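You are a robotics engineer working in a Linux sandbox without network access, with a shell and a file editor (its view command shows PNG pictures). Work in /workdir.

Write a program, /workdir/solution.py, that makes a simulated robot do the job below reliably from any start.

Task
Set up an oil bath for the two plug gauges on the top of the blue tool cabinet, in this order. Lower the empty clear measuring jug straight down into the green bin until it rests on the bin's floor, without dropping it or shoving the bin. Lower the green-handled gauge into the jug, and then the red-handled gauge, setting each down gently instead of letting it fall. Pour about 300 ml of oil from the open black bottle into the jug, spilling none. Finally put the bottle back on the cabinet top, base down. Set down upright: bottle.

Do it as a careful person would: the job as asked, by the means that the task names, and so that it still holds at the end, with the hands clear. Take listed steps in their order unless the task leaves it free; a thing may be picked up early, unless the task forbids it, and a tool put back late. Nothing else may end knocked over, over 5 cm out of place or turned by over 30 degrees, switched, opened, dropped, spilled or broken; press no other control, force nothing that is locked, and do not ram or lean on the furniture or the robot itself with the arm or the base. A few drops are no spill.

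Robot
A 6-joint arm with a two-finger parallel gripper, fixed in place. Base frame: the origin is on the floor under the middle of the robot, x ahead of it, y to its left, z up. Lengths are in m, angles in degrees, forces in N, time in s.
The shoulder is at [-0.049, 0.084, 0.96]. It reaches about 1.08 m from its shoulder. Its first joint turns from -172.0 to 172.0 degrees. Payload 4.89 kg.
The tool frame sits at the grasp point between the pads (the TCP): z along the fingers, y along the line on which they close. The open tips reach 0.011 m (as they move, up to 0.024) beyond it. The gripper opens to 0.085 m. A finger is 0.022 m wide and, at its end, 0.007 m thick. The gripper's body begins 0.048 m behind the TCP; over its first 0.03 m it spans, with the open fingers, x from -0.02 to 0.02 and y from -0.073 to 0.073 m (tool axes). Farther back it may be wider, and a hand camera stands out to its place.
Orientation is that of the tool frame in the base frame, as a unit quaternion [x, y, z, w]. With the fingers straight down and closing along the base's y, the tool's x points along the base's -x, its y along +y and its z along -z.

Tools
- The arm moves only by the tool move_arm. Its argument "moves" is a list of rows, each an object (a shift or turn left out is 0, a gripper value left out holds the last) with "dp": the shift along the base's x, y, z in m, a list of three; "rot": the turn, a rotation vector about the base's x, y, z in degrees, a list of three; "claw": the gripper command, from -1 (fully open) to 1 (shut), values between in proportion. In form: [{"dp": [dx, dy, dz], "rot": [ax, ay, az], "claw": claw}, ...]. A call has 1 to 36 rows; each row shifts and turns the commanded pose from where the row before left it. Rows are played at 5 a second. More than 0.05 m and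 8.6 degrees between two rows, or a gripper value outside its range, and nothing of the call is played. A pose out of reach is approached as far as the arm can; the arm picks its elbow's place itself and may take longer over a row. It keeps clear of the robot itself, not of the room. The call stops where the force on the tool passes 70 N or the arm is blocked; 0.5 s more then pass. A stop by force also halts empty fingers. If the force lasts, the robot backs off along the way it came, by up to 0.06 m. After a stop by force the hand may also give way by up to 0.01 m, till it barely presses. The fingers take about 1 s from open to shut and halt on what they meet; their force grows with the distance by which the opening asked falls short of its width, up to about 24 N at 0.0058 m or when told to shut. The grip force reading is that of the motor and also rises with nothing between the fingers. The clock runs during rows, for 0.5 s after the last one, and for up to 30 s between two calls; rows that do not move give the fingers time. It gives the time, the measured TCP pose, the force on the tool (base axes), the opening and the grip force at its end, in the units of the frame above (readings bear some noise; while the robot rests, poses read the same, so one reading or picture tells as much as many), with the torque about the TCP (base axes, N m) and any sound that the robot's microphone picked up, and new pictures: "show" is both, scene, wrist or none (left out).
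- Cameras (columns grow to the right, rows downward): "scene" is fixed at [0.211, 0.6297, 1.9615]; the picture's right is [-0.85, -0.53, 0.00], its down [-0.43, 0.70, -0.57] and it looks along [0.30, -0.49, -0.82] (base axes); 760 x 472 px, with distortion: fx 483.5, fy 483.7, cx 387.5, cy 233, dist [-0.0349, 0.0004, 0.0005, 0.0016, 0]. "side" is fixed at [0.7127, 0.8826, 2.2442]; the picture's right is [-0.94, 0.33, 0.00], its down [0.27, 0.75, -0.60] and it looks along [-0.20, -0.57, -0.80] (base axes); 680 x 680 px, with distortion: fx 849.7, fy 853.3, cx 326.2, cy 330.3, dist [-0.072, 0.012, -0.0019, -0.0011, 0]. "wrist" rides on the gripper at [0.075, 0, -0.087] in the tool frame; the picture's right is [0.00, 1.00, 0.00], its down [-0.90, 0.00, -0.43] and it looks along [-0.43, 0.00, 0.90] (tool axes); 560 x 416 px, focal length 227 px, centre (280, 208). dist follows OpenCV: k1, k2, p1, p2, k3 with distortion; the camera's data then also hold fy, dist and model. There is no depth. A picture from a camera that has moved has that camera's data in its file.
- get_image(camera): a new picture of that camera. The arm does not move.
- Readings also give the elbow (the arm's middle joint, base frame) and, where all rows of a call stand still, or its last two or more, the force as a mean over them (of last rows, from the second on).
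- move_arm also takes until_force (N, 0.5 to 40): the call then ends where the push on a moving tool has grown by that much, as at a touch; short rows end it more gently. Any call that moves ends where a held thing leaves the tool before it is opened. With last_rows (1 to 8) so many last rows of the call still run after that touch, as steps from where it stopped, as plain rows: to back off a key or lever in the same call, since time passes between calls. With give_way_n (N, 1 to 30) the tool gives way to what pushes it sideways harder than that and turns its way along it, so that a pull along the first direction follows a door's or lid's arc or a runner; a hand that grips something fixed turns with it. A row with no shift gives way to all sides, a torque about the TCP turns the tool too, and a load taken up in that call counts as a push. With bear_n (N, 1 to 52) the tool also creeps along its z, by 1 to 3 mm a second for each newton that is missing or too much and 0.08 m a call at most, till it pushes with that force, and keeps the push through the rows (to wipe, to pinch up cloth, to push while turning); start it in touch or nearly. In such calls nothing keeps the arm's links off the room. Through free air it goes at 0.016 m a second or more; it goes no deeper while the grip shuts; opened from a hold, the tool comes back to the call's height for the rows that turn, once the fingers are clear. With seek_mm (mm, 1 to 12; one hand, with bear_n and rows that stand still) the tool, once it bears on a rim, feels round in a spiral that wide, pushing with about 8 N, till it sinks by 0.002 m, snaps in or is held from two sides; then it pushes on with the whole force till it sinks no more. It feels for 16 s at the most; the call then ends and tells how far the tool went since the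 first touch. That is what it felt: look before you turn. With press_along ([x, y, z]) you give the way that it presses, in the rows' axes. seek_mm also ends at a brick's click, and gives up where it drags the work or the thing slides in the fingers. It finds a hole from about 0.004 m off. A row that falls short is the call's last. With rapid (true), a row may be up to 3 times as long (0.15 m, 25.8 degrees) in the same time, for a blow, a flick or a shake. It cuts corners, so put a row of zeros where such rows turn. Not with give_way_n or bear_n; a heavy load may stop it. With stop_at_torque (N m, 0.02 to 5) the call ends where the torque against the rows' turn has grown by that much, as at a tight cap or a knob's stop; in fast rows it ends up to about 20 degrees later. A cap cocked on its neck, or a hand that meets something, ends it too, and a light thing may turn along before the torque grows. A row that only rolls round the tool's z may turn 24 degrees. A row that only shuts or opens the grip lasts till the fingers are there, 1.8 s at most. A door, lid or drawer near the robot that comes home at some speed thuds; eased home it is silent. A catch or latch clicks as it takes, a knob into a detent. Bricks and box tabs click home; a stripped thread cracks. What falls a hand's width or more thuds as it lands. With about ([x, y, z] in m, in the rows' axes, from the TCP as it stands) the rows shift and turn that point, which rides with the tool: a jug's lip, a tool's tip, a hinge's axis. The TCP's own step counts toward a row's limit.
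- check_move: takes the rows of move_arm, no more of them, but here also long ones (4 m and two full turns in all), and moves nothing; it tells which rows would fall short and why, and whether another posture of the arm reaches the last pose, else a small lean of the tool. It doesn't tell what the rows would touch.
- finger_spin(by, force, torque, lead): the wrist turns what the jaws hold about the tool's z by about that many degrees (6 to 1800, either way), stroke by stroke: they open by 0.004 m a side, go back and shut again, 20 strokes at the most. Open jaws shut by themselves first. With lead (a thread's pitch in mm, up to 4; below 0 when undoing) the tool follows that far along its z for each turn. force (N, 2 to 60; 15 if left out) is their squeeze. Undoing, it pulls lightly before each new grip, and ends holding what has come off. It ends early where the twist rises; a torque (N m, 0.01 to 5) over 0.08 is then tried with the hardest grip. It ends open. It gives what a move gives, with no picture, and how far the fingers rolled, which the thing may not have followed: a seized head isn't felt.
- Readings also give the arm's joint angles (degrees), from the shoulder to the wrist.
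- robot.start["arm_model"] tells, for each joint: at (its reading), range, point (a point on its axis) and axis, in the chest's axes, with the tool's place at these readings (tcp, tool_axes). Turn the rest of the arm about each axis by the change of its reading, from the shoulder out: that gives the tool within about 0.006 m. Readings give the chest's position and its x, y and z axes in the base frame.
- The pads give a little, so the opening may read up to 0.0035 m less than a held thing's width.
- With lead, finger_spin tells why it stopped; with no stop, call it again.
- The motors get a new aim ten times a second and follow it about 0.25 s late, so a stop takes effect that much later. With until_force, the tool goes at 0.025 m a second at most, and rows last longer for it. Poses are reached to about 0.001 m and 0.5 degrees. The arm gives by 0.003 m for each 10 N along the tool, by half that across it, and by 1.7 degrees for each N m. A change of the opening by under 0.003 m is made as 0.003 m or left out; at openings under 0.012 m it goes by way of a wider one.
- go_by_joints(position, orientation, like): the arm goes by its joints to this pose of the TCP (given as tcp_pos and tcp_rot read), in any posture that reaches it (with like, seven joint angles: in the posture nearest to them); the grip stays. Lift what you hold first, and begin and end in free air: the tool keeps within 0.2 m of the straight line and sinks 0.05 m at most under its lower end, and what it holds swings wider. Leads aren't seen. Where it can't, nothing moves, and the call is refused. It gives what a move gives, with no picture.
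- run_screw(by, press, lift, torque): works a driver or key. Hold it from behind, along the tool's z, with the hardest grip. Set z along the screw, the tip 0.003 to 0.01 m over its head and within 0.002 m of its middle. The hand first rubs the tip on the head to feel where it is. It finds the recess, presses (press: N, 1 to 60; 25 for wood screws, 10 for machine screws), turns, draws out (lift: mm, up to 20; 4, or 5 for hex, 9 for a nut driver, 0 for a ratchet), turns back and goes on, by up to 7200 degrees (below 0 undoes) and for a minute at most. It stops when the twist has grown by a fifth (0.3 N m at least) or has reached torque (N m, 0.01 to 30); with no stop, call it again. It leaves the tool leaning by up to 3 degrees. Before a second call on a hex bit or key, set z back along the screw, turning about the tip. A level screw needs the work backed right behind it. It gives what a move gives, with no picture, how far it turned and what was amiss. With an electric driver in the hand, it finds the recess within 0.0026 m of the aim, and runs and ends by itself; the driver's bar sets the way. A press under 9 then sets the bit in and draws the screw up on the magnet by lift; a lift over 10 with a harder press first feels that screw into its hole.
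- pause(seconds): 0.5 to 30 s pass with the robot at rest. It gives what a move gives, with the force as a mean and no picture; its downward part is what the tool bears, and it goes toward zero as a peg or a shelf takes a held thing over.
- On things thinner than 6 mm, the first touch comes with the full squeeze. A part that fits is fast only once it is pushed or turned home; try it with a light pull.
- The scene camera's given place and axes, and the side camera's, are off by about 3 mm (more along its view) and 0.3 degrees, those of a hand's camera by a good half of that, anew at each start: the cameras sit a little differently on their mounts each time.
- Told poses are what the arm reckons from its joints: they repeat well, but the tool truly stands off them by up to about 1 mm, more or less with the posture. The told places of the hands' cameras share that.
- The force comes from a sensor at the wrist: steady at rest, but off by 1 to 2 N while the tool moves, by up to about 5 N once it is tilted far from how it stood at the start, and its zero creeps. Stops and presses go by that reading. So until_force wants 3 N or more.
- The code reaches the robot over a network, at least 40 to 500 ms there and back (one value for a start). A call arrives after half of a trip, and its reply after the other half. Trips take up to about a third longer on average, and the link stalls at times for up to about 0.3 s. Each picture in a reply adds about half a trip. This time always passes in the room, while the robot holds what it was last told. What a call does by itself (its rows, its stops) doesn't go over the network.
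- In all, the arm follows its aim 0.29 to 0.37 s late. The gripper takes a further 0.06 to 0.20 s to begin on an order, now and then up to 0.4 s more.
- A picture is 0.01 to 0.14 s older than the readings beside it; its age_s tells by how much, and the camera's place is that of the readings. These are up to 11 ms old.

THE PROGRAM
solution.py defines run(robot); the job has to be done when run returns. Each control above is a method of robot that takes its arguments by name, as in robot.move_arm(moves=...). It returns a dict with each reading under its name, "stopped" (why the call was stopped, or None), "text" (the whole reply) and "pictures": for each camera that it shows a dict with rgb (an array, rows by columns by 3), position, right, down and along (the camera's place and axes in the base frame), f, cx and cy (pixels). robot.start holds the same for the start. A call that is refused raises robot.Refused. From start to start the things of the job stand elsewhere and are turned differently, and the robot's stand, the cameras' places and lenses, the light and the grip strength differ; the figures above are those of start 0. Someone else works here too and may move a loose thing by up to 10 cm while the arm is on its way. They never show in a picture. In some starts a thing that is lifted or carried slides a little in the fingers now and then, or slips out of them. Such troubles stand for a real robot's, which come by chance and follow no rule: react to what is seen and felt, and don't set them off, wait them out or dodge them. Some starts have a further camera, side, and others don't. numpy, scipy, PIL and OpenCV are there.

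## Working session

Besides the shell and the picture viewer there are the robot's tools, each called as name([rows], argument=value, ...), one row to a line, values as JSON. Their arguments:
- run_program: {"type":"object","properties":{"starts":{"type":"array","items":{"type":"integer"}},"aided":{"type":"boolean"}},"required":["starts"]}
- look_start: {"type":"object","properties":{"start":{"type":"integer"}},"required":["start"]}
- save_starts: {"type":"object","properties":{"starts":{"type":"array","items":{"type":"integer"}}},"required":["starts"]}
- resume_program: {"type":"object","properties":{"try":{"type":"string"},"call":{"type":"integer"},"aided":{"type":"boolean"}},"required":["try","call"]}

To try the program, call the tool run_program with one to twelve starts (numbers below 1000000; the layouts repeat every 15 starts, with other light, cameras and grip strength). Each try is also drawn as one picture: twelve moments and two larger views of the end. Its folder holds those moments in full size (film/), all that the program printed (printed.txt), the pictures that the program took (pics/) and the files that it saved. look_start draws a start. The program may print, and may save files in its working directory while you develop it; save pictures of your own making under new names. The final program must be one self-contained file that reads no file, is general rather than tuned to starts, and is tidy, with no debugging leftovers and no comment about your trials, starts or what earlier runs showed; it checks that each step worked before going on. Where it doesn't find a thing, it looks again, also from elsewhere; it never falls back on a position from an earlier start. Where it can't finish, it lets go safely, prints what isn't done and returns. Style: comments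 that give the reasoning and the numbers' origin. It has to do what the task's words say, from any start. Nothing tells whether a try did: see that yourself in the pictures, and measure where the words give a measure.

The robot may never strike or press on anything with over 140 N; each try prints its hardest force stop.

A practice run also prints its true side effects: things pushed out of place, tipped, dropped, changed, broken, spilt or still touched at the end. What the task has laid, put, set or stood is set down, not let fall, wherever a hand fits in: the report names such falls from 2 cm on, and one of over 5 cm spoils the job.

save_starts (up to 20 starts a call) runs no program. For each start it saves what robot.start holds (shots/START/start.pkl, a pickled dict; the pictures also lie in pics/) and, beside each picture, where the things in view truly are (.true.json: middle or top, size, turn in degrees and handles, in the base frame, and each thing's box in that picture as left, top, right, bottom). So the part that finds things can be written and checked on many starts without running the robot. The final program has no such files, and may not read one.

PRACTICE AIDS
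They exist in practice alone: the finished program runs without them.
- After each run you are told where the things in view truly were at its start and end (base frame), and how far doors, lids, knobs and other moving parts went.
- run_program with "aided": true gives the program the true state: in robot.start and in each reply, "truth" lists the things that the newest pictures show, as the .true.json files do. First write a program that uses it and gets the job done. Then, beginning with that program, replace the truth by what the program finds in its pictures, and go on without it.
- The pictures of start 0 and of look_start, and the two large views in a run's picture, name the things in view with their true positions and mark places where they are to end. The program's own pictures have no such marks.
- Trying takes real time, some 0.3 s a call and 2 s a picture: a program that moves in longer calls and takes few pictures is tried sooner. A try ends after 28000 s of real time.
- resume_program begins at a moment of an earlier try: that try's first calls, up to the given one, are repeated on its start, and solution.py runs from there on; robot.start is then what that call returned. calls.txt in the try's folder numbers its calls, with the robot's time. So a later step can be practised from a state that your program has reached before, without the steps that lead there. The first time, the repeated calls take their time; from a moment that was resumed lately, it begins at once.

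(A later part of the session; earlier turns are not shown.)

```bash
cd /workdir && ls && wc -l src/*.py dev/*.py && cat src/10_head.py && cat dev/build.sh dev/wrap.py
```

```text
dev
pics
runs
shots
solution.py
src
start0
  102 src/10_head.py
  360 src/20_vision.py
  297 src/30_arm.py
  448 src/40_job.py
   29 dev/cam.py
   29 dev/common.py
   14 dev/fitb.py
   44 dev/fitb2.py
   14 dev/mont.py
   11 dev/mp.py
   15 dev/ov.py
   26 dev/show.py
    7 dev/t0.py
   14 dev/t1.py
   16 dev/t2.py
    9 dev/t3.py
    7 dev/t4.py
   15 dev/t5.py
   21 dev/t6.py
   17 dev/t7.py
    6 dev/t_cab.py
   23 dev/wrap.py
   24 dev/x1.py
   37 dev/x2.py
   37 dev/x3.py
   26 dev/x4.py
   25 dev/x5.py
   26 dev/x6.py
    9 dev/x7.py
   54 dev/xlib.py
 1762 total
"""Set up an oil bath: jug into the bin, two gauges into the jug, 300 ml of oil, bottle back.

Things are found by fitting their outlines to the pictures, and looked at again just before the
hand gets to them.  Each move is tried on a sphere model of the arm first, each set-down ends at
a felt touch, and the oil is weighed out with the wrist's force sensor.

Units are m, degrees, N and s.  A "pose" is a 4 by 4 matrix in the base frame; a thing's own
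origin is the middle of its underside.
"""
from dataclasses import dataclass, field

import cv2
import numpy as np
from scipy.spatial.transform import Rotation

# Sizes of the furniture and the things, measured in calibrated pictures of them.
TOP = 0.96                     # the mat on the cabinet, above the floor
MAT = (0.218, 0.328)           # its half depth and half width, inside the blue lip
WALL = 0.235                   # from the mat's middle to the wall behind it
SHELF = 0.435                  # from the mat's middle to the shelving on its right
BIN = (0.1175, 0.075, 0.125)   # half length, half width, height; its x points to the low front
FLOOR = 0.004                  # thickness of the bin's floor, and of the jug's
JUG_R, JUG_H = 0.0585, 0.145   # the jug's rim; its x points to the handle
JUG_FOOT_R, SPOUT_R, HANDLE_R = 0.047, 0.073, 0.101
GAUGE_H, GAUGE_R = 0.097, 0.0098  # the six-sided handle: between its flats and its corners
PLUG_H, PLUG_R = 0.028, 0.017
BOTTLE_H, NECK_R = 0.213, 0.016  # its x lies along the wide side
# Cross sections of the bottle: height, half width, half thickness, power of the superellipse.
BOTTLE = [(0.004, 0.0575, 0.028, 5.0), (0.147, 0.059, 0.0288, 4.5), (0.155, 0.0565, 0.0285, 4.3),
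          (0.163, 0.0535, 0.0252, 3.9), (0.173, 0.0435, 0.0222, 3.2), (0.183, 0.0345, 0.0235, 2.5),
          (0.190, 0.0236, 0.0216, 2.8), (0.197, 0.018, 0.018, 2.0), (BOTTLE_H, NECK_R, NECK_R, 2.0)]

UP = np.array([0.0, 0.0, 1.0])


class Trouble(Exception):
    """A step cannot be finished."""


# ---------------------------------------------------------------- geometry

def unit(yaw):
    """Level unit vector, or an array of them."""
    yaw = np.radians(yaw)
    return np.stack([np.cos(yaw), np.sin(yaw), np.zeros_like(yaw)], -1)


def bearing(v):
    return np.degrees(np.arctan2(v[..., 1], v[..., 0]))


def wrap(angle):
    return (angle + 180) % 360 - 180


def upright(position, yaw):
    pose = np.eye(4)
    pose[:3] = np.array([unit(yaw), unit(yaw + 90), UP, position]).T
    return pose


def origin(pose):
    return pose[..., :3, 3]


def yaw_of(pose):
    return bearing(pose[:3, 0])


def place(pose, local):
    """Points given in a pose's own frame, in the base frame."""
    return np.asarray(local, float) @ pose[:3, :3].T + origin(pose)


def local_to(pose, points):
    return (np.asarray(points, float) - origin(pose)) @ pose[:3, :3]


def shifted(pose, shift):
    pose = pose.copy()
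    pose[:3, 3] += shift
    return pose


def turned(pose, axis, angle, pivot):
    turn = np.eye(4)
    turn[:3, :3] = Rotation.from_rotvec(np.radians(angle) * axis).as_matrix()
    return shifted(turn @ shifted(pose, -pivot), pivot)


def apart(a, b):
    """Level distance between two poses."""
    return float(np.hypot(*(origin(a) - origin(b))[:2]))


def ring(a, b, z, count=24, power=2.0):
    """A level superellipse, anticlockwise: an ellipse at power 2, boxier above."""
    t = np.arange(count) * 2 * np.pi / count
    c, s = np.cos(t), np.sin(t)
    return np.stack([a * np.sign(c) * abs(c) ** (2 / power),
                     b * np.sign(s) * abs(s) ** (2 / power), np.full(count, z)], 1)

cd /workdir; cat src/*.py dev/wrap.py "$@" > solution.py; python -c "import ast;ast.parse(open('solution.py').read())"


# ---- development wrapper
import pickle, traceback, time
_LOG = []
def LOG(*a): _LOG.append(('log', a))
class _Proxy:
    def __init__(s, r): s.r = r; s.start = r.start; s.Refused = r.Refused; _LOG.append(('start', dict(r.start)))
    def __getattr__(s, n):
        f = getattr(s.r, n)
        def g(**k):
            o = f(**k); d = dict(o)
            if d.get('pictures'):
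                d['pictures'] = {c: {**p, 'rgb': cv2.imencode('.png', p['rgb'])[1]} for c, p in d['pictures'].items()}
            _LOG.append((n, (k, d))); return o
        return g
_run = run
def run(robot):
    try: _run(_Proxy(robot))
    except Exception: traceback.print_exc()
    finally:
        out = [(n, tuple(vars(x) if isinstance(x, Fit) else x for x in a)) if n == 'log' else (n, a) for n, a in _LOG]
        pickle.dump(out, open('log.pkl', 'wb'))
```

```bash
cd /workdir && cat src/20_vision.py
```

```text
# ---------------------------------------------------------------- pictures

class View:
    """One picture with its camera.  `blocking` are convex bodies that hide what lies behind."""

    def __init__(self, picture, blocking=()):
        self.eye = np.array(picture['position'], float)
        self.axes = np.array([picture[k] for k in ('right', 'down', 'along')], float)
        self.f = np.array([picture['f'], picture.get('fy', picture['f'])], np.float32)
        self.centre = np.array([picture['cx'], picture['cy']], np.float32) - 0.5
        self.dist = [float(k) for k in picture.get('dist', ())]
        rgb = picture['rgb'].astype(np.float32)
        # Walls, floor and mat are grey, so the median pixel's tint is the colour cast.
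        tints = ((rgb + 5) / (rgb.mean(2, keepdims=True) + 5))[::4, ::4].reshape(-1, 3)
        r, g, b = cv2.split(rgb / np.median(tints, 0))
        colours = {'green': g - np.maximum(r, b), 'red': r - 2 * np.maximum(g, b) + np.minimum(g, b),
                   'blue': b - r, 'wood': np.minimum(r - g, g - b)}
        self.maps = {name: np.maximum(values, 0) for name, values in colours.items()}
        # The logarithm makes dark-on-dark edges count; the offset keeps the grain down.
        self.maps['light'] = np.log((r + g + b) / 3 + 15)
        self.maps['peak'] = np.log(np.maximum(np.maximum(r, g), b) + 15)
        self.blurred = {}
        self.open = np.ones(r.shape, np.float32)
        for body in blocking:
            self.hide(body)

    def hide(self, body):
        body = body[(body - self.eye) @ self.axes[2] > 0.01]
        if len(body) > 2:
            hull = cv2.convexHull(self.project(body).clip(-3000, 3000).astype(np.int32))
            cv2.fillConvexPoly(self.open, hull, 0)

    def project(self, points):
        c = (points - self.eye).astype(np.float32) @ self.axes.T.astype(np.float32)
        xy = c[..., :2] / np.maximum(c[..., 2:], 0.005)
        if self.dist:
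            k1, k2, p1, p2, k3 = self.dist
            xy = xy.clip(-1.3, 1.3)  # the lens polynomial folds back far outside the picture
            x, y = xy[..., 0], xy[..., 1]
            rr = x * x + y * y
            gain = 1 + rr * (k1 + rr * (k2 + rr * k3))
            xy = np.stack([x * gain + 2 * p1 * x * y + p2 * (rr + 2 * x * x),
                           y * gain + 2 * p2 * x * y + p1 * (rr + 2 * y * y)], -1)
        return xy * self.f + self.centre

    def pixels_per_m(self, point):
        return float(self.f[0]) / max((point - self.eye) @ self.axes[2], 0.05)

    def sample(self, name, blur, pixels):
        if (name, blur) not in self.blurred:
            self.blurred[name, blur] = cv2.GaussianBlur(self.maps[name], (0, 0), blur)
        return cv2.remap(self.blurred[name, blur], pixels, None, cv2.INTER_LINEAR,
                         borderMode=cv2.BORDER_REPLICATE)

    def shows(self, pixels):
        return cv2.remap(self.open, pixels, None, cv2.INTER_NEAREST)


def trace(view, corners, count, closed=True):
    """Evenly spread points on a line through corners, and its normals in the picture.

    The normals point outward where the line runs anticlockwise as the camera sees it.
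    """
    if closed:
        corners = np.vstack([corners, corners[:1]])
    steps = np.diff(view.project(corners), axis=0)
    lengths = np.hypot(*steps.T) + 1e-6
    ends = np.cumsum(lengths)
    at = (np.arange(count) + 0.5) / count * ends[-1]
    i = np.searchsorted(ends, at)
    part = ((ends[i] - at) / lengths[i])[:, None]
    normals = steps[i, ::-1] / lengths[i, None] * (-1, 1)
    return corners[i] * part + corners[i + 1] * (1 - part), normals.astype(np.float32)


def loop(view, points):
    """Like trace, for a closed line whose points are given."""
    pixels = view.project(points)
    steps = np.roll(pixels, -1, 0) - np.roll(pixels, 1, 0)
    return points, steps[:, ::-1] * np.float32((-1, 1)) / (np.hypot(*steps.T)[:, None] + 1e-6)


def silhouette(view, body, count):
    order = cv2.convexHull(view.project(body), clockwise=True, returnPoints=False)[:, 0]
    return trace(view, body[order], count)


# A model gives a thing's lines in a view as (points, normals, map, kind, contrast), where kind
# is "inside" (the map is higher within), "ridge" (a thin bright line) or "black".  contrast is the
# step in that map that counts as half a match.

def cabinet_lines(view, pose):
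    a, b = MAT
    corners = [(a, b, 0.005), (a, -b, 0.005), (-a, -b, 0.005), (-a, b, 0.005)]
    return [(*trace(view, place(pose, corners), 160), 'blue', 'inside', 15)]


def bin_lines(view, pose):
    a, b, h = BIN
    # The walls lean out by 4 mm.  The front one is cut down to 0.075 between two posts.
    body = [(x * (a - d), y * (b - d), z) for x in (1, -1) for y in (1, -1)
            for z, d in ((0.0, 0.004), (h, 0.0))]
    notch = [(a, y * (b - 0.012), z) for y, z in ((-1, h), (-1, 0.075), (1, 0.075), (1, h))]
    points, normals = silhouette(view, place(pose, body), 120)
    p = local_to(pose, points)
    gap = (p[:, 0] > a - 0.001) & (abs(p[:, 1]) < b - 0.012) & (p[:, 2] > h - 0.001)
    lines = [(points[~gap], normals[~gap], 'green', 'inside', 15)]
    if gap.any():
        cut, across = trace(view, place(pose, notch), int(gap.sum()), closed=False)
        outward = np.sign(across[len(across) // 2] @ normals[gap][0])
        lines.append((cut, across * outward, 'green', 'inside', 15))
    rim = [(x * (a - 0.0015), y * (b - 0.0015), h) for x, y in ((1, 1), (-1, 1), (-1, -1), (1, -1))]
    return lines + [(*trace(view, place(pose, rim), 60, closed=False), 'light', 'ridge', 0.06)]


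def jug_rim():
    """The rim is round but for the spout, which rises out of it over 45 degrees either side."""
    t = np.arange(0.0, 360.0, 3.0)
    spout = np.interp(abs(t - 180), (0, 5, 10, 20, 30, 45), (1, 0.9, 0.68, 0.3, 0.09, 0))
    return unit(t) * (JUG_R + (SPOUT_R - JUG_R) * spout)[:, None] + JUG_H * UP


JUG_RIM, JUG_FOOT = jug_rim(), ring(JUG_FOOT_R, JUG_FOOT_R, 0.003, 48)
JUG_HANDLE = np.array([(0.062, -0.0105, 0.13), (0.096, -0.0105, 0.125),
                       (0.096, 0.0105, 0.125), (0.062, 0.0105, 0.13)])


def jug_lines(view, pose):
    return [(*loop(view, place(pose, JUG_RIM)), 'light', 'ridge', 0.06),
            (*loop(view, place(pose, JUG_FOOT)), 'light', 'inside', 0.1),
            (*trace(view, place(pose, JUG_HANDLE), 24, closed=False), 'light', 'inside', 0.1)]


BOTTLE_RINGS = [ring(a, b, z, 32, power) for z, a, b, power in BOTTLE]
# The bottle has a waist at the shoulder and at the neck; these three pieces are each convex.
BOTTLE_PIECES = [np.vstack(rings) for rings in (BOTTLE_RINGS[:5], BOTTLE_RINGS[4:8], BOTTLE_RINGS[7:])]


def bottle_lines(view, pose):
    pieces = [place(pose, piece) for piece in BOTTLE_PIECES]
    hulls = [cv2.convexHull(view.project(piece)) for piece in pieces]
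    lines = []
    for i, count in enumerate((90, 40, 30)):
        points, normals = silhouette(view, pieces[i], count)
        # The dark mouth shows against the body; other edges only where no piece lies behind.
        free = local_to(pose, points)[:, 2] > BOTTLE_H - 0.001
        for j, pixel in enumerate((view.project(points) + 2 * normals).tolist()):
            free[j] |= all(cv2.pointPolygonTest(hull, pixel, False) < 0 for hull in hulls)
        lines.append((points[free], normals[free], 'peak', 'black', 0.12))
    return lines


GAUGE_HANDLE = np.vstack([ring(GAUGE_R, GAUGE_R, z, 12) for z in (PLUG_H, GAUGE_H)])
PLUG_TOP = ring(PLUG_R, PLUG_R, PLUG_H)


def gauge_model(colour):
    """The coloured handle on its bright steel plug."""
    def lines(view, pose):
        return [(*silhouette(view, place(pose, GAUGE_HANDLE), 48), colour, 'inside', 20),
                (*loop(view, place(pose, PLUG_TOP)), 'light', 'inside', 0.3)]
    return lines


STAMP_KNOB = np.vstack([ring(0.015 * np.cos(t), 0.015 * np.cos(t), 0.063 + 0.015 * np.sin(t), 10)
                        for t in np.linspace(-1.3, 1.3, 6)])


def stamp_lines(view, pose):
    """The wooden knob of the rubber stamp, the only tall piece of the clutter."""
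    return [(*silhouette(view, place(pose, STAMP_KNOB), 24), 'wood', 'inside', 10)]


def match(model, views, pose, shifts, step):
    """How well the views show the model at pose + each of shifts: (summed match, points seen).

    A point's match lies between -1 and 1.  `step`, the spacing of the shifts, sets how far from
    a line the picture is sampled.
    """
    total, seen = np.zeros(len(shifts)), np.zeros(len(shifts))
    for view in views:
        step_px = step * view.pixels_per_m(place(pose, (0, 0, 0.1)))
        blur = max(0.7, round(0.6 * step_px) / 2)
        for points, normals, name, kind, contrast in model(view, pose):
            if not len(points):
                continue
            reach = normals * np.float32(max(1.7 if kind == 'ridge' else 1.3, 0.7 * step_px))
            pixels = view.project(points + shifts[:, None])
            inner, outer = (view.sample(name, blur, p) for p in (pixels - reach, pixels + reach))
            rise = inner - outer
            if kind != 'inside':
                crest = view.sample(name, blur, pixels) - (inner + outer) / 2
                if kind == 'ridge':
                    rise = np.maximum(crest - abs(rise) / 4, 0)
                else:
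                    # Black and glossy: its edge may be darker or brighter than what lies behind,
                    # but it is even along its length, and within it is dark.
                    lengthways = reach[:, ::-1] * np.float32((1, -1))
                    uneven = view.sample(name, blur, pixels + lengthways) - view.sample(name, blur, pixels - lengthways)
                    within = view.sample(name, blur, pixels - 2 * reach)
                    rise = (np.maximum(abs(rise), 2 * crest) - abs(uneven)) * ((4.9 - within) / 0.4).clip(0, 1)
            shown = view.shows(pixels)
            total += (shown * rise / (abs(rise) + contrast)).sum(1)
            seen += shown.sum(1)
    return total, seen


@dataclass(order=True)
class Fit:
    total: float
    seen: float
    pose: np.ndarray = field(compare=False)
    quality: float = field(compare=False, default=0.0)


def best_near(model, views, pose, angles, step, count, axis=None):
    """The best fit among some turns and a grid of shifts, count of them each way.

    A standing thing turns about the vertical and shifts level.  A held one turns about `axis`,
    the line between the pads, and shifts in all three directions.
    """
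    k = (np.arange(count) - (count - 1) / 2) * step
    shifts = np.stack(np.meshgrid(k, k, [0.0] if axis is None else k), -1).reshape(-1, 3)
    fits = []
    for angle in angles:
        trial = turned(pose, UP if axis is None else axis, angle, place(pose, (0, 0, 0.1)))
        total, seen = match(model, views, trial, shifts, step)
        i = int(total.argmax())
        fits.append(Fit(total[i], seen[i], shifted(trial, shifts[i])))
    return max(fits)


def refine(model, views, pose, step, turn, axis=None):
    """Climb to the best fit with ever finer steps.  Its quality is the mean match."""
    while True:
        for _ in range(4):
            fit = best_near(model, views, pose, (0, -turn, turn) if turn else (0,), step, 5, axis)
            change, pose = abs(fit.pose - pose), fit.pose
            if change[:3, :3].max() < 1e-6 and change.max() < 1.5 * step:
                break
        if step < 0.0006:
            # What is mostly hidden must not pass on the strength of a few points.
            in_one_view = sum(len(line[0]) for line in model(views[0], pose))
            fit.quality = fit.total / max(fit.seen, 0.6 * in_one_view)
            return fit
        step, turn = step / 2, turn / 2


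CELL = 0.06


def search(kind, views, cells):
    """Best fit of an upright thing within the CELL-wide squares around the poses `cells`."""
    model, step = kind.model, kind.step
    rough = sorted((best_near(model, views, cell, kind.rough_yaws, step, int(np.ceil(CELL / step)))
                    for cell in cells), reverse=True)
    finer = sorted((best_near(model, views, fit.pose, kind.yaws, step / 2, 7) for fit in rough[:5]),
                   reverse=True)
    fits = [refine(model, views, fit.pose, step / 2, kind.turn) for fit in finer[:2]]
    if kind.turn:
        # The spout, or the bin's low front, is a small part of the outline and only tells once
        # the rest fits: so all yaws are tried once more.
        again = best_near(model, views, max(fits).pose, np.arange(0, 360, 4), 0.001, 3)
        fits.append(refine(model, views, again.pose, 0.001, 2))
        fits.append(refine(model, views, turned(fits[-1].pose, UP, 180, origin(again.pose)), step, 0))
    return max(fits)


def cells_near(pose, along, across):
    return [shifted(pose, pose[:3, :3] @ (x * CELL, y * CELL, 0))
            for x in range(-along, along + 1) for y in range(-across, across + 1)]


def find_cabinet(views):
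    """The dark mat inside its blue lip, sought in a map of the room at the height of the mat."""
    step, count = 0.008, 301
    k = (np.arange(count) - count // 2) * step
    plane = np.stack([*np.meshgrid(k, k), np.full((count, count), TOP + 0.005)], -1)
    blue, dark = np.zeros((2, count, count), np.float32)
    for view in views:
        pixels = view.project(plane)
        shown, light = view.shows(pixels), np.exp(view.sample('light', 1.0, pixels))
        is_blue = (view.sample('blue', 1.0, pixels) / light / 0.4).clip(0, 1)
        blue += shown * is_blue
        dark += shown * (1 - is_blue) * ((130 - light) / 40).clip(-1, 1)
    near = plane[count // 2 - 55:count // 2 + 56, count // 2 - 55:count // 2 + 56]
    found = []
    for yaw in range(0, 180, 3):
        edge = (abs(local_to(upright(TOP * UP, yaw), near))[..., :2] - MAT).max(-1)
        lip, border, mat = (edge > -0.004) & (edge < 0.016), (edge > -0.03) & (edge < -0.008), edge < 0
        score = (cv2.filter2D(blue, -1, lip / lip.sum() - border / border.sum())
                 + cv2.filter2D(dark, -1, mat / mat.sum()))
        row, column = np.unravel_index(score.argmax(), score.shape)
        found.append((score.max(), k[column], k[row], yaw))
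    _, x, y, yaw = max(found)
    # The cabinet faces the robot: its x is made to point away from it, to the wall.
    yaw += 0 if unit(yaw) @ (x, y, 0) > 0 else 180
    return refine(cabinet_lines, views, upright((x, y, TOP), yaw), step, 1.5)


def bare_mat(views, cabinet):
    """A test for level points: is the mat there seen to be free of flat clutter?"""
    step = 0.004
    xs, ys = np.arange(-MAT[0], MAT[0], step), np.arange(-MAT[1], MAT[1], step)
    plane = place(cabinet, np.stack(np.broadcast_arrays(xs[:, None], ys, 0.005), -1))
    clean = np.zeros(plane.shape[:2], bool)
    for view in views:
        pixels = view.project(plane)
        peak = view.sample('peak', 1.0, pixels)
        # The mat's mottling and the shadows are soft; clutter has sharp edges or colour.
        rough = abs(peak - cv2.blur(peak, (5, 5))) > 0.09
        coloured = peak - view.sample('light', 1.0, pixels) > 0.2
        busy = (rough | coloured | (view.shows(pixels) == 0)).astype(np.uint8)
        clean |= cv2.dilate(busy, np.ones((7, 7), np.uint8)) == 0

    def test(points):
        index = np.round((local_to(cabinet, points)[:, :2] + MAT) / step).astype(int)
        return (index >= 3).all() and (index < np.array(clean.shape) - 3).all() and clean[tuple(index.T)].all()
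    return test


@dataclass
class Kind:
    """What is known of a thing beforehand."""
    model: object
    step: float        # spacing of the rough search, about the width of its finest line
    rough_yaws: tuple
    yaws: tuple
    least: float       # the least quality that counts as found
    solids: list       # boxes with round corners: middle x, half length, half width, radius, height
    shell: np.ndarray = None   # points on its surface, to keep clear of things when it is carried

    @property
    def turn(self):
        return 4.0 if len(self.yaws) > 1 else 0.0


def gauge_kind(colour):
    shell = np.vstack([ring(PLUG_R, PLUG_R, z, 8) for z in (0, PLUG_H, 0.06)])
    solids = [(0, 0, 0, PLUG_R, PLUG_H), (0, 0, 0, 0.0105, GAUGE_H)]
    return Kind(gauge_model(colour), 0.006, (0,), (0,), 0.28, solids, shell)


JUG_SHELL = np.vstack([ring(r, r, z, 16) for r, z in ((0.025, 0), (JUG_FOOT_R, 0), (0.053, 0.07))]
                      + [JUG_RIM[::6], JUG_HANDLE, (HANDLE_R, 0, 0.04)])
BOTTLE_SHELL = np.vstack([ring(0.0585, 0.029, z, 12, 5) for z in np.arange(0, 0.14, 0.025)]
                         + [points[::4] for points in BOTTLE_RINGS[1:]])
KINDS = {
    'bin': Kind(bin_lines, 0.012, range(0, 180, 15), range(0, 360, 10), 0.38, [(0, *BIN[:2], 0, BIN[2])]),
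    'jug': Kind(jug_lines, 0.004, (0, 180), range(0, 360, 10), 0.27,
                [(0, 0, 0, 0.06, JUG_H), ((HANDLE_R - SPOUT_R) / 2, 0.075, 0, 0.012, JUG_H)], JUG_SHELL),
    'bottle': Kind(bottle_lines, 0.006, range(0, 180, 20), range(0, 180, 10), 0.35,
                   [(0, 0.049, 0.019, 0.01, 0.168), (0, 0.02, 0, 0.024, 0.19), (0, 0, 0, 0.018, 0.222)],
                   BOTTLE_SHELL),
    'green': gauge_kind('green'),
    'red': gauge_kind('red'),
    'stamp': Kind(stamp_lines, 0.008, (0,), (0,), 0.35, [(0, 0, 0, 0.035, 0.03), (0, 0, 0, 0.016, 0.078)]),
}
```

```bash
cd /workdir && cat src/30_arm.py
```

```text
# ---------------------------------------------------------------- the arm in the room

def tool_poses(aims):
    """Poses of the tool for aims (x, y, z, heading, pitch).

    The fingers point to `heading`, `pitch` below level, and close along a level line.  The camera
    is on top, so that at pitch 90 it is on the side that `heading` points to.
    """
    aims = np.asarray(aims, float)
    ahead, pitch = unit(aims[..., 3]), np.radians(aims[..., 4:])
    x, z = ahead * np.sin(pitch) + UP * np.cos(pitch), ahead * np.cos(pitch) - UP * np.sin(pitch)
    poses = np.zeros(aims.shape[:-1] + (4, 4))
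    poses[..., :3, :] = np.stack([x, np.cross(z, x), z, aims[..., :3]], -1)
    poses[..., 3, 3] = 1
    return poses


def aim_of(pose):
    heading = bearing(pose[:3, 1]) + 90
    pitch = np.degrees(np.arctan2(-pose[2, 2], pose[:3, 2] @ unit(heading)))
    return np.array([*origin(pose), heading, pitch])


def raised(aim, height):
    return aim + (0, 0, height, 0, 0)


def backed(aim, distance):
    """The aim drawn back along the fingers."""
    return aim - (*(distance * tool_poses(aim)[:3, 2]), 0, 0)


def along(aims, step=0.02, turn=5.0):
    """The path through aims, cut into short pieces."""
    path = [aims[0]]
    for a, b in zip(aims, aims[1:]):
        count = np.ceil(max(np.linalg.norm((b - a)[:3]) / step, np.hypot(*(b - a)[3:]) / turn, 1))
        path.extend(np.linspace(a, b, int(count) + 1)[1:])


def hand_spheres(opening):
    """The hand as spheres (x, y, z, r) in the tool's frame, after the maker's sizes."""
    h = opening / 2
    fingers = [(h + 0.005, 0.016 - 0.15 * opening, 0.012), (h + 0.008, -0.012, 0.014),
               (min(h + 0.02, 0.054), -0.036, 0.019), (0.05, -0.066, 0.022)]
    body = [(0, -0.075, 0.03), (0, -0.11, 0.042), (-0.035, -0.1, 0.026), (0.052, -0.112, 0.02),
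            (0.081, -0.098, 0.022), (0, -0.15, 0.045), (0, -0.195, 0.05)]
    return np.array([(0, side * y, z, r) for y, z, r in fingers for side in (1, -1)]
                    + [(x, 0, z, r) for x, z, r in body])


def hand_bodies(opening):
    """Convex bodies round those parts of the hand that its own camera sees."""
    h, tip = opening / 2, 0.026 - 0.15 * opening
    pad = [(h - 0.001, tip), (h + 0.012, tip), (h - 0.001, -0.03), (h + 0.03, -0.03)]
    links = [(h, -0.02), (h + 0.035, -0.02), (0.0, -0.07), (0.075, -0.07)]
    bodies = [[(x, side * y, z) for x in (-half, half) for y, z in outline]
              for half, outline in ((0.013, pad), (0.021, links)) for side in (1, -1)]
    return bodies + [np.vstack([ring(0.022, 0.035, -0.046, 12, 5), ring(0.039, 0.039, -0.075, 12)])]


def distance_to(solid, points):
    middle, length, width, radius, height = solid
    aside = np.hypot(np.maximum(abs(points[..., 0] - middle) - length, 0),
                     np.maximum(abs(points[..., 1]) - width, 0)) - radius
    return np.hypot(np.maximum(aside, 0), np.maximum(points[..., 2] - height, 0))


class Room:
    """Where the cabinet and the things on it were last seen."""

    CLUTTER = 0.024  # height of the ink pad, the bottle's cap and the cabinet's lip

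    def __init__(self, cabinet):
        self.cabinet, self.things = cabinet, {}

    def distance(self, points, ignoring=()):
        p = local_to(self.cabinet, points)
        nearest = np.minimum(WALL - p[..., 0], np.hypot(np.maximum(p[..., 1] + SHELF, 0),
                                                        np.maximum(-p[..., 0] - 0.26, 0)))
        if 'mat' not in ignoring:
            nearest = np.minimum(nearest, distance_to((0, *MAT, 0.015, self.CLUTTER), p))
        for name, pose in self.things.items():
            if name not in ignoring:
                p = local_to(pose, points)
                for solid in KINDS[name].solids:
                    nearest = np.minimum(nearest, distance_to(solid, p))
        return nearest


class Linkage:
    """The arm's joints in closed form, in the posture it starts in: elbow up, wrist down."""

    def __init__(self, start):
        model = start['arm_model']
        points, axes = np.array(model['point']), np.array(model['axis'])
        self.shoulder = points[0] + start['chest position']
        self.upper = np.linalg.norm(np.cross(points[3] - points[1], axes[1]))
        self.fore = np.linalg.norm(np.cross(points[4] - points[3], axes[1]))
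        self.aside = (points[5] - points[0]) @ axes[1]
        self.wrist = abs((points[6] - points[5]) @ axes[5])
        self.hand = (np.array(model['tcp']) - points[5]) @ axes[6]
        # 6 degrees short of each stop; the third of the seven listed joints doesn't move.
        self.limits = np.delete(model['range'], 2, 0) + (6, -6)

    def solve(self, poses):
        """For n poses: whether each is in reach, and the links as spheres (n, k, 4)."""
        x, z = poses[:, :3, 0], poses[:, :3, 2]
        centre = origin(poses) - self.hand * z - self.shoulder
        q1 = bearing(centre) - np.degrees(np.arcsin(
            (self.aside / np.hypot(centre[:, 0], centre[:, 1])).clip(0, 1)))
        ahead, left = unit(q1), unit(q1 + 90)
        fifth = np.cross(z, left)
        bent = np.linalg.norm(fifth, axis=1)  # near 0 the fourth and the sixth axis fall in line
        fifth /= np.maximum(bent, 1e-6)[:, None]
        wrist = centre - self.wrist * fifth - self.aside * left
        span = np.linalg.norm(wrist, axis=1)

        def from_vertical(v):
            return np.degrees(np.arctan2((v * ahead).sum(1), v[:, 2]))

        def facing(side, a, b):
            return np.degrees(np.arccos(((a * a + b * b - side * side) / (2 * a * b)).clip(-1, 1)))

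        q2 = from_vertical(wrist) - facing(self.fore, self.upper, span)
        q3 = 180 - facing(span, self.upper, self.fore)
        q4 = wrap(q2 + q3 - from_vertical(fifth)) + 90
        q6 = np.degrees(np.arctan2((np.cross(x, fifth) * z).sum(1), -(x * fifth).sum(1)))
        joints = np.stack([q1, q2, q3, q4, np.full_like(q1, 90), q6], 1)
        in_reach = (((joints > self.limits[:, 0]) & (joints < self.limits[:, 1])).all(1)
                    & (q3 > 20) & (bent > 0.3))
        elbow = self.upper * (ahead * np.sin(np.radians(q2))[:, None] + UP * np.cos(np.radians(q2))[:, None])
        offset = self.aside * left
        links = ([(0 * elbow, 0.08), (offset, 0.08)]
                 + [(offset + t * elbow, 0.06) for t in (0.2, 0.4, 0.6, 0.8, 1.0)]
                 + [(elbow + t * (wrist - elbow), 0.055 - 0.012 * t) for t in np.linspace(0, 0.8, 6)]
                 + [(wrist - 0.01 * left, 0.055), (wrist + offset / 2, 0.05), (wrist + offset, 0.058),
                    (centre - self.wrist * fifth / 2, 0.05), (centre, 0.058)])
        return in_reach, np.stack([np.c_[p + self.shoulder, np.full(len(p), r)] for p, r in links], 1)

    INNER_LINKS = 13  # so many of the spheres, from the shoulder out, can be met by the hand


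    """Something went otherwise than planned; the step may be begun anew."""


@dataclass
class Load:
    name: str
    grip: np.ndarray   # the thing's pose in the tool's frame
    width: float


class Arm:
    """Moves the arm along paths that keep clear of the room, and knows what the hand holds."""

    OPEN = 0.085
    MARGIN = 0.03   # room wanted on the way; it covers the model's and the pictures' errors well
    TIGHT = 0.004   # the least room allowed, next to the thing being worked on

    def __init__(self, robot):
        self.robot, self.reading = robot, robot.start
        self.linkage = Linkage(robot.start)
        self.room = self.load = None

    @property
    def pose(self):
        pose = np.eye(4)
        pose[:3] = np.c_[Rotation.from_quat(self.reading['tcp_rot']).as_matrix(), self.reading['tcp_pos']]
        return pose

    @property
    def aim(self):
        return aim_of(self.pose)

    @property
    def opening(self):
        return self.reading['opening']

    def spheres(self, aims, opening, load):
        """In reach or not, the links' spheres, and those of the hand with its load."""
        poses, hand = tool_poses(aims), hand_spheres(opening)
        if load:
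            shell = place(load.grip, KINDS[load.name].shell)
            hand = np.vstack([hand, np.c_[shell, np.zeros(len(shell))]])
        centres = hand[:, :3] @ poses[:, :3, :3].transpose(0, 2, 1) + origin(poses)[:, None]
        radii = np.broadcast_to(hand[:, 3:], centres.shape[:2] + (1,))
        return *self.linkage.solve(poses), np.concatenate([centres, radii], -1)

    def clearance(self, aims, opening, load=None, ignoring=()):
        """For each aim the room left to the things and to the arm itself; -1 if out of reach."""
        in_reach, links, hand = self.spheres(np.array(aims), opening, load)
        both = np.concatenate([links, hand], 1)
        ignoring = (*ignoring, load.name) if load else ignoring
        room = (self.room.distance(both[..., :3], ignoring) - both[..., 3]).min(1)
        inner = links[:, None, :Linkage.INNER_LINKS]
        own = (np.linalg.norm(hand[:, :, None, :3] - inner[..., :3], axis=-1)
               - hand[:, :, None, 3] - inner[..., 3]).min((1, 2))
        return np.where(in_reach, np.minimum(room, own), -1.0)

    def headroom(self, aims):
        """How far hand and load are above the tallest thing, wherever that has been moved to."""
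        hand = self.spheres(np.array(aims), self.opening, self.load)[2]
        tallest = JUG_H if self.load and self.load.name == 'bottle' else BOTTLE_H
        return (hand[..., 2] - hand[..., 3]).min(1) - TOP - tallest

    def route(self, goal):
        """The cheapest of a few ways to the goal: straight, over the top, or by the middle."""
        start, ways = self.aim, []
        end = np.array([*goal[:3], start[3] + wrap(goal[3] - start[3]), goal[4]])
        other_way_round = end - (0, 0, 0, np.copysign(360, end[3] - start[3]), 0)
        for end in (end, other_way_round):
            ways.append([start, end])
            for height in TOP + np.array([0.2, 0.28, 0.37]):
                up, down = (raised(aim, max(height - aim[2], 0)) for aim in (start, end))
                ways += [[start, up, down, end]]
                for x, y in ((-0.04, 0.0), (-0.04, 0.2), (0.06, 0.1)):
                    hub = place(self.room.cabinet, (x, y, height - TOP))
                    ways += [[start, up, np.r_[hub, start[3:]], np.r_[hub, end[3:]], down, end],
                             [start, np.r_[hub, (start[3:] + end[3:]) / 2], end]]
        least = min(self.TIGHT, *self.clearance([start, end], self.opening, self.load) - 0.001)
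        best, best_cost = None, np.inf
        for way in ways:
            path = along(way)
            steps = np.diff(path, axis=0)
            cost = np.linalg.norm(steps * (1, 1, 1, 0.002, 0.002), axis=1).sum()
            if cost > best_cost:
                continue
            room = self.clearance(path, self.opening, self.load)
            low = (self.MARGIN - self.headroom(path)).clip(0, 0.1)
            # Tight places cost extra, and so does sweeping low over the mat.
            cost += 4 * (self.MARGIN - room).clip(0).sum() + 40 * low[1:] @ np.hypot(*steps.T[:2])
            if room.min() >= max(least, 0.001) and cost < best_cost:
                best, best_cost = way, cost
        return best

    def call(self, control, **arguments):
        self.reading = control(**arguments)
        # Fingers that shut further than the pads can give have lost what they held.
        if self.load and self.opening < self.load.width - 0.007:
            name, self.load = self.load.name, None
            raise Again(f'the {NAMES[name]} slipped out of the fingers')
        return self.reading

    def follow(self, aims, step=0.035, turn=7.0, **options):
        """Go through aims, step and turn a row.  True if the move was stopped on the way."""
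        start = self.aim
        start[3] = aims[0][3] + wrap(start[3] - aims[0][3])
        poses = list(tool_poses(along([start, *aims], step, turn)[1:]))
        while poses:
            part, poses = [self.pose, *poses[:36]], poses[36:]
            rows = [{'dp': (origin(b) - origin(a)).tolist(),
                     'rot': Rotation.from_matrix(b[:3, :3] @ a[:3, :3].T).as_rotvec(degrees=True).tolist()}
                    for a, b in zip(part, part[1:])]
            if self.call(self.robot.move_arm, moves=rows, **options)['stopped']:
                return True
        return False

    def move(self, *aims, **options):
        """A move through free air."""
        stopped = self.follow(aims, **options)
        if stopped or np.linalg.norm(self.aim[:3] - aims[-1][:3]) > 0.01:
            raise Again(f"the arm didn't get to its aim ({self.reading['stopped'] or 'fell short'})")

    def travel(self, goal):
        way = self.route(goal)
        if way is None:
            raise Again('no clear way was found')
        self.move(*way)

    def feel_to(self, aim, step=0.005):
        """A slow move that ends at a touch, 4 N being the least that the sensor tells safely."""
        return self.follow([aim], step, 2.0, until_force=4)

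    def set_opening(self, width):
        claw = float(np.clip(1 - 2 * width / self.OPEN, -1, 1))
        self.call(self.robot.move_arm, moves=[{'claw': claw}, {}])

    def wrist_view(self):
        return View(self.robot.get_image(camera='wrist')['pictures']['wrist'],
                    [place(self.pose, body) for body in hand_bodies(self.opening)])

    def scene_view(self):
        _, links, hand = self.spheres(self.aim[None], self.opening, self.load)
        view = View(self.robot.get_image(camera='scene')['pictures']['scene'])
        disc = ring(1, 1, 0, 12) @ view.axes
        for *centre, radius in np.vstack([links[0], hand[0]]):
            view.hide(centre + (radius + 0.02) * disc)
        return view


NAMES = {'bin': 'green bin', 'jug': 'measuring jug', 'bottle': 'oil bottle', 'stamp': 'rubber stamp',
         'green': 'green gauge', 'red': 'red gauge'}
```

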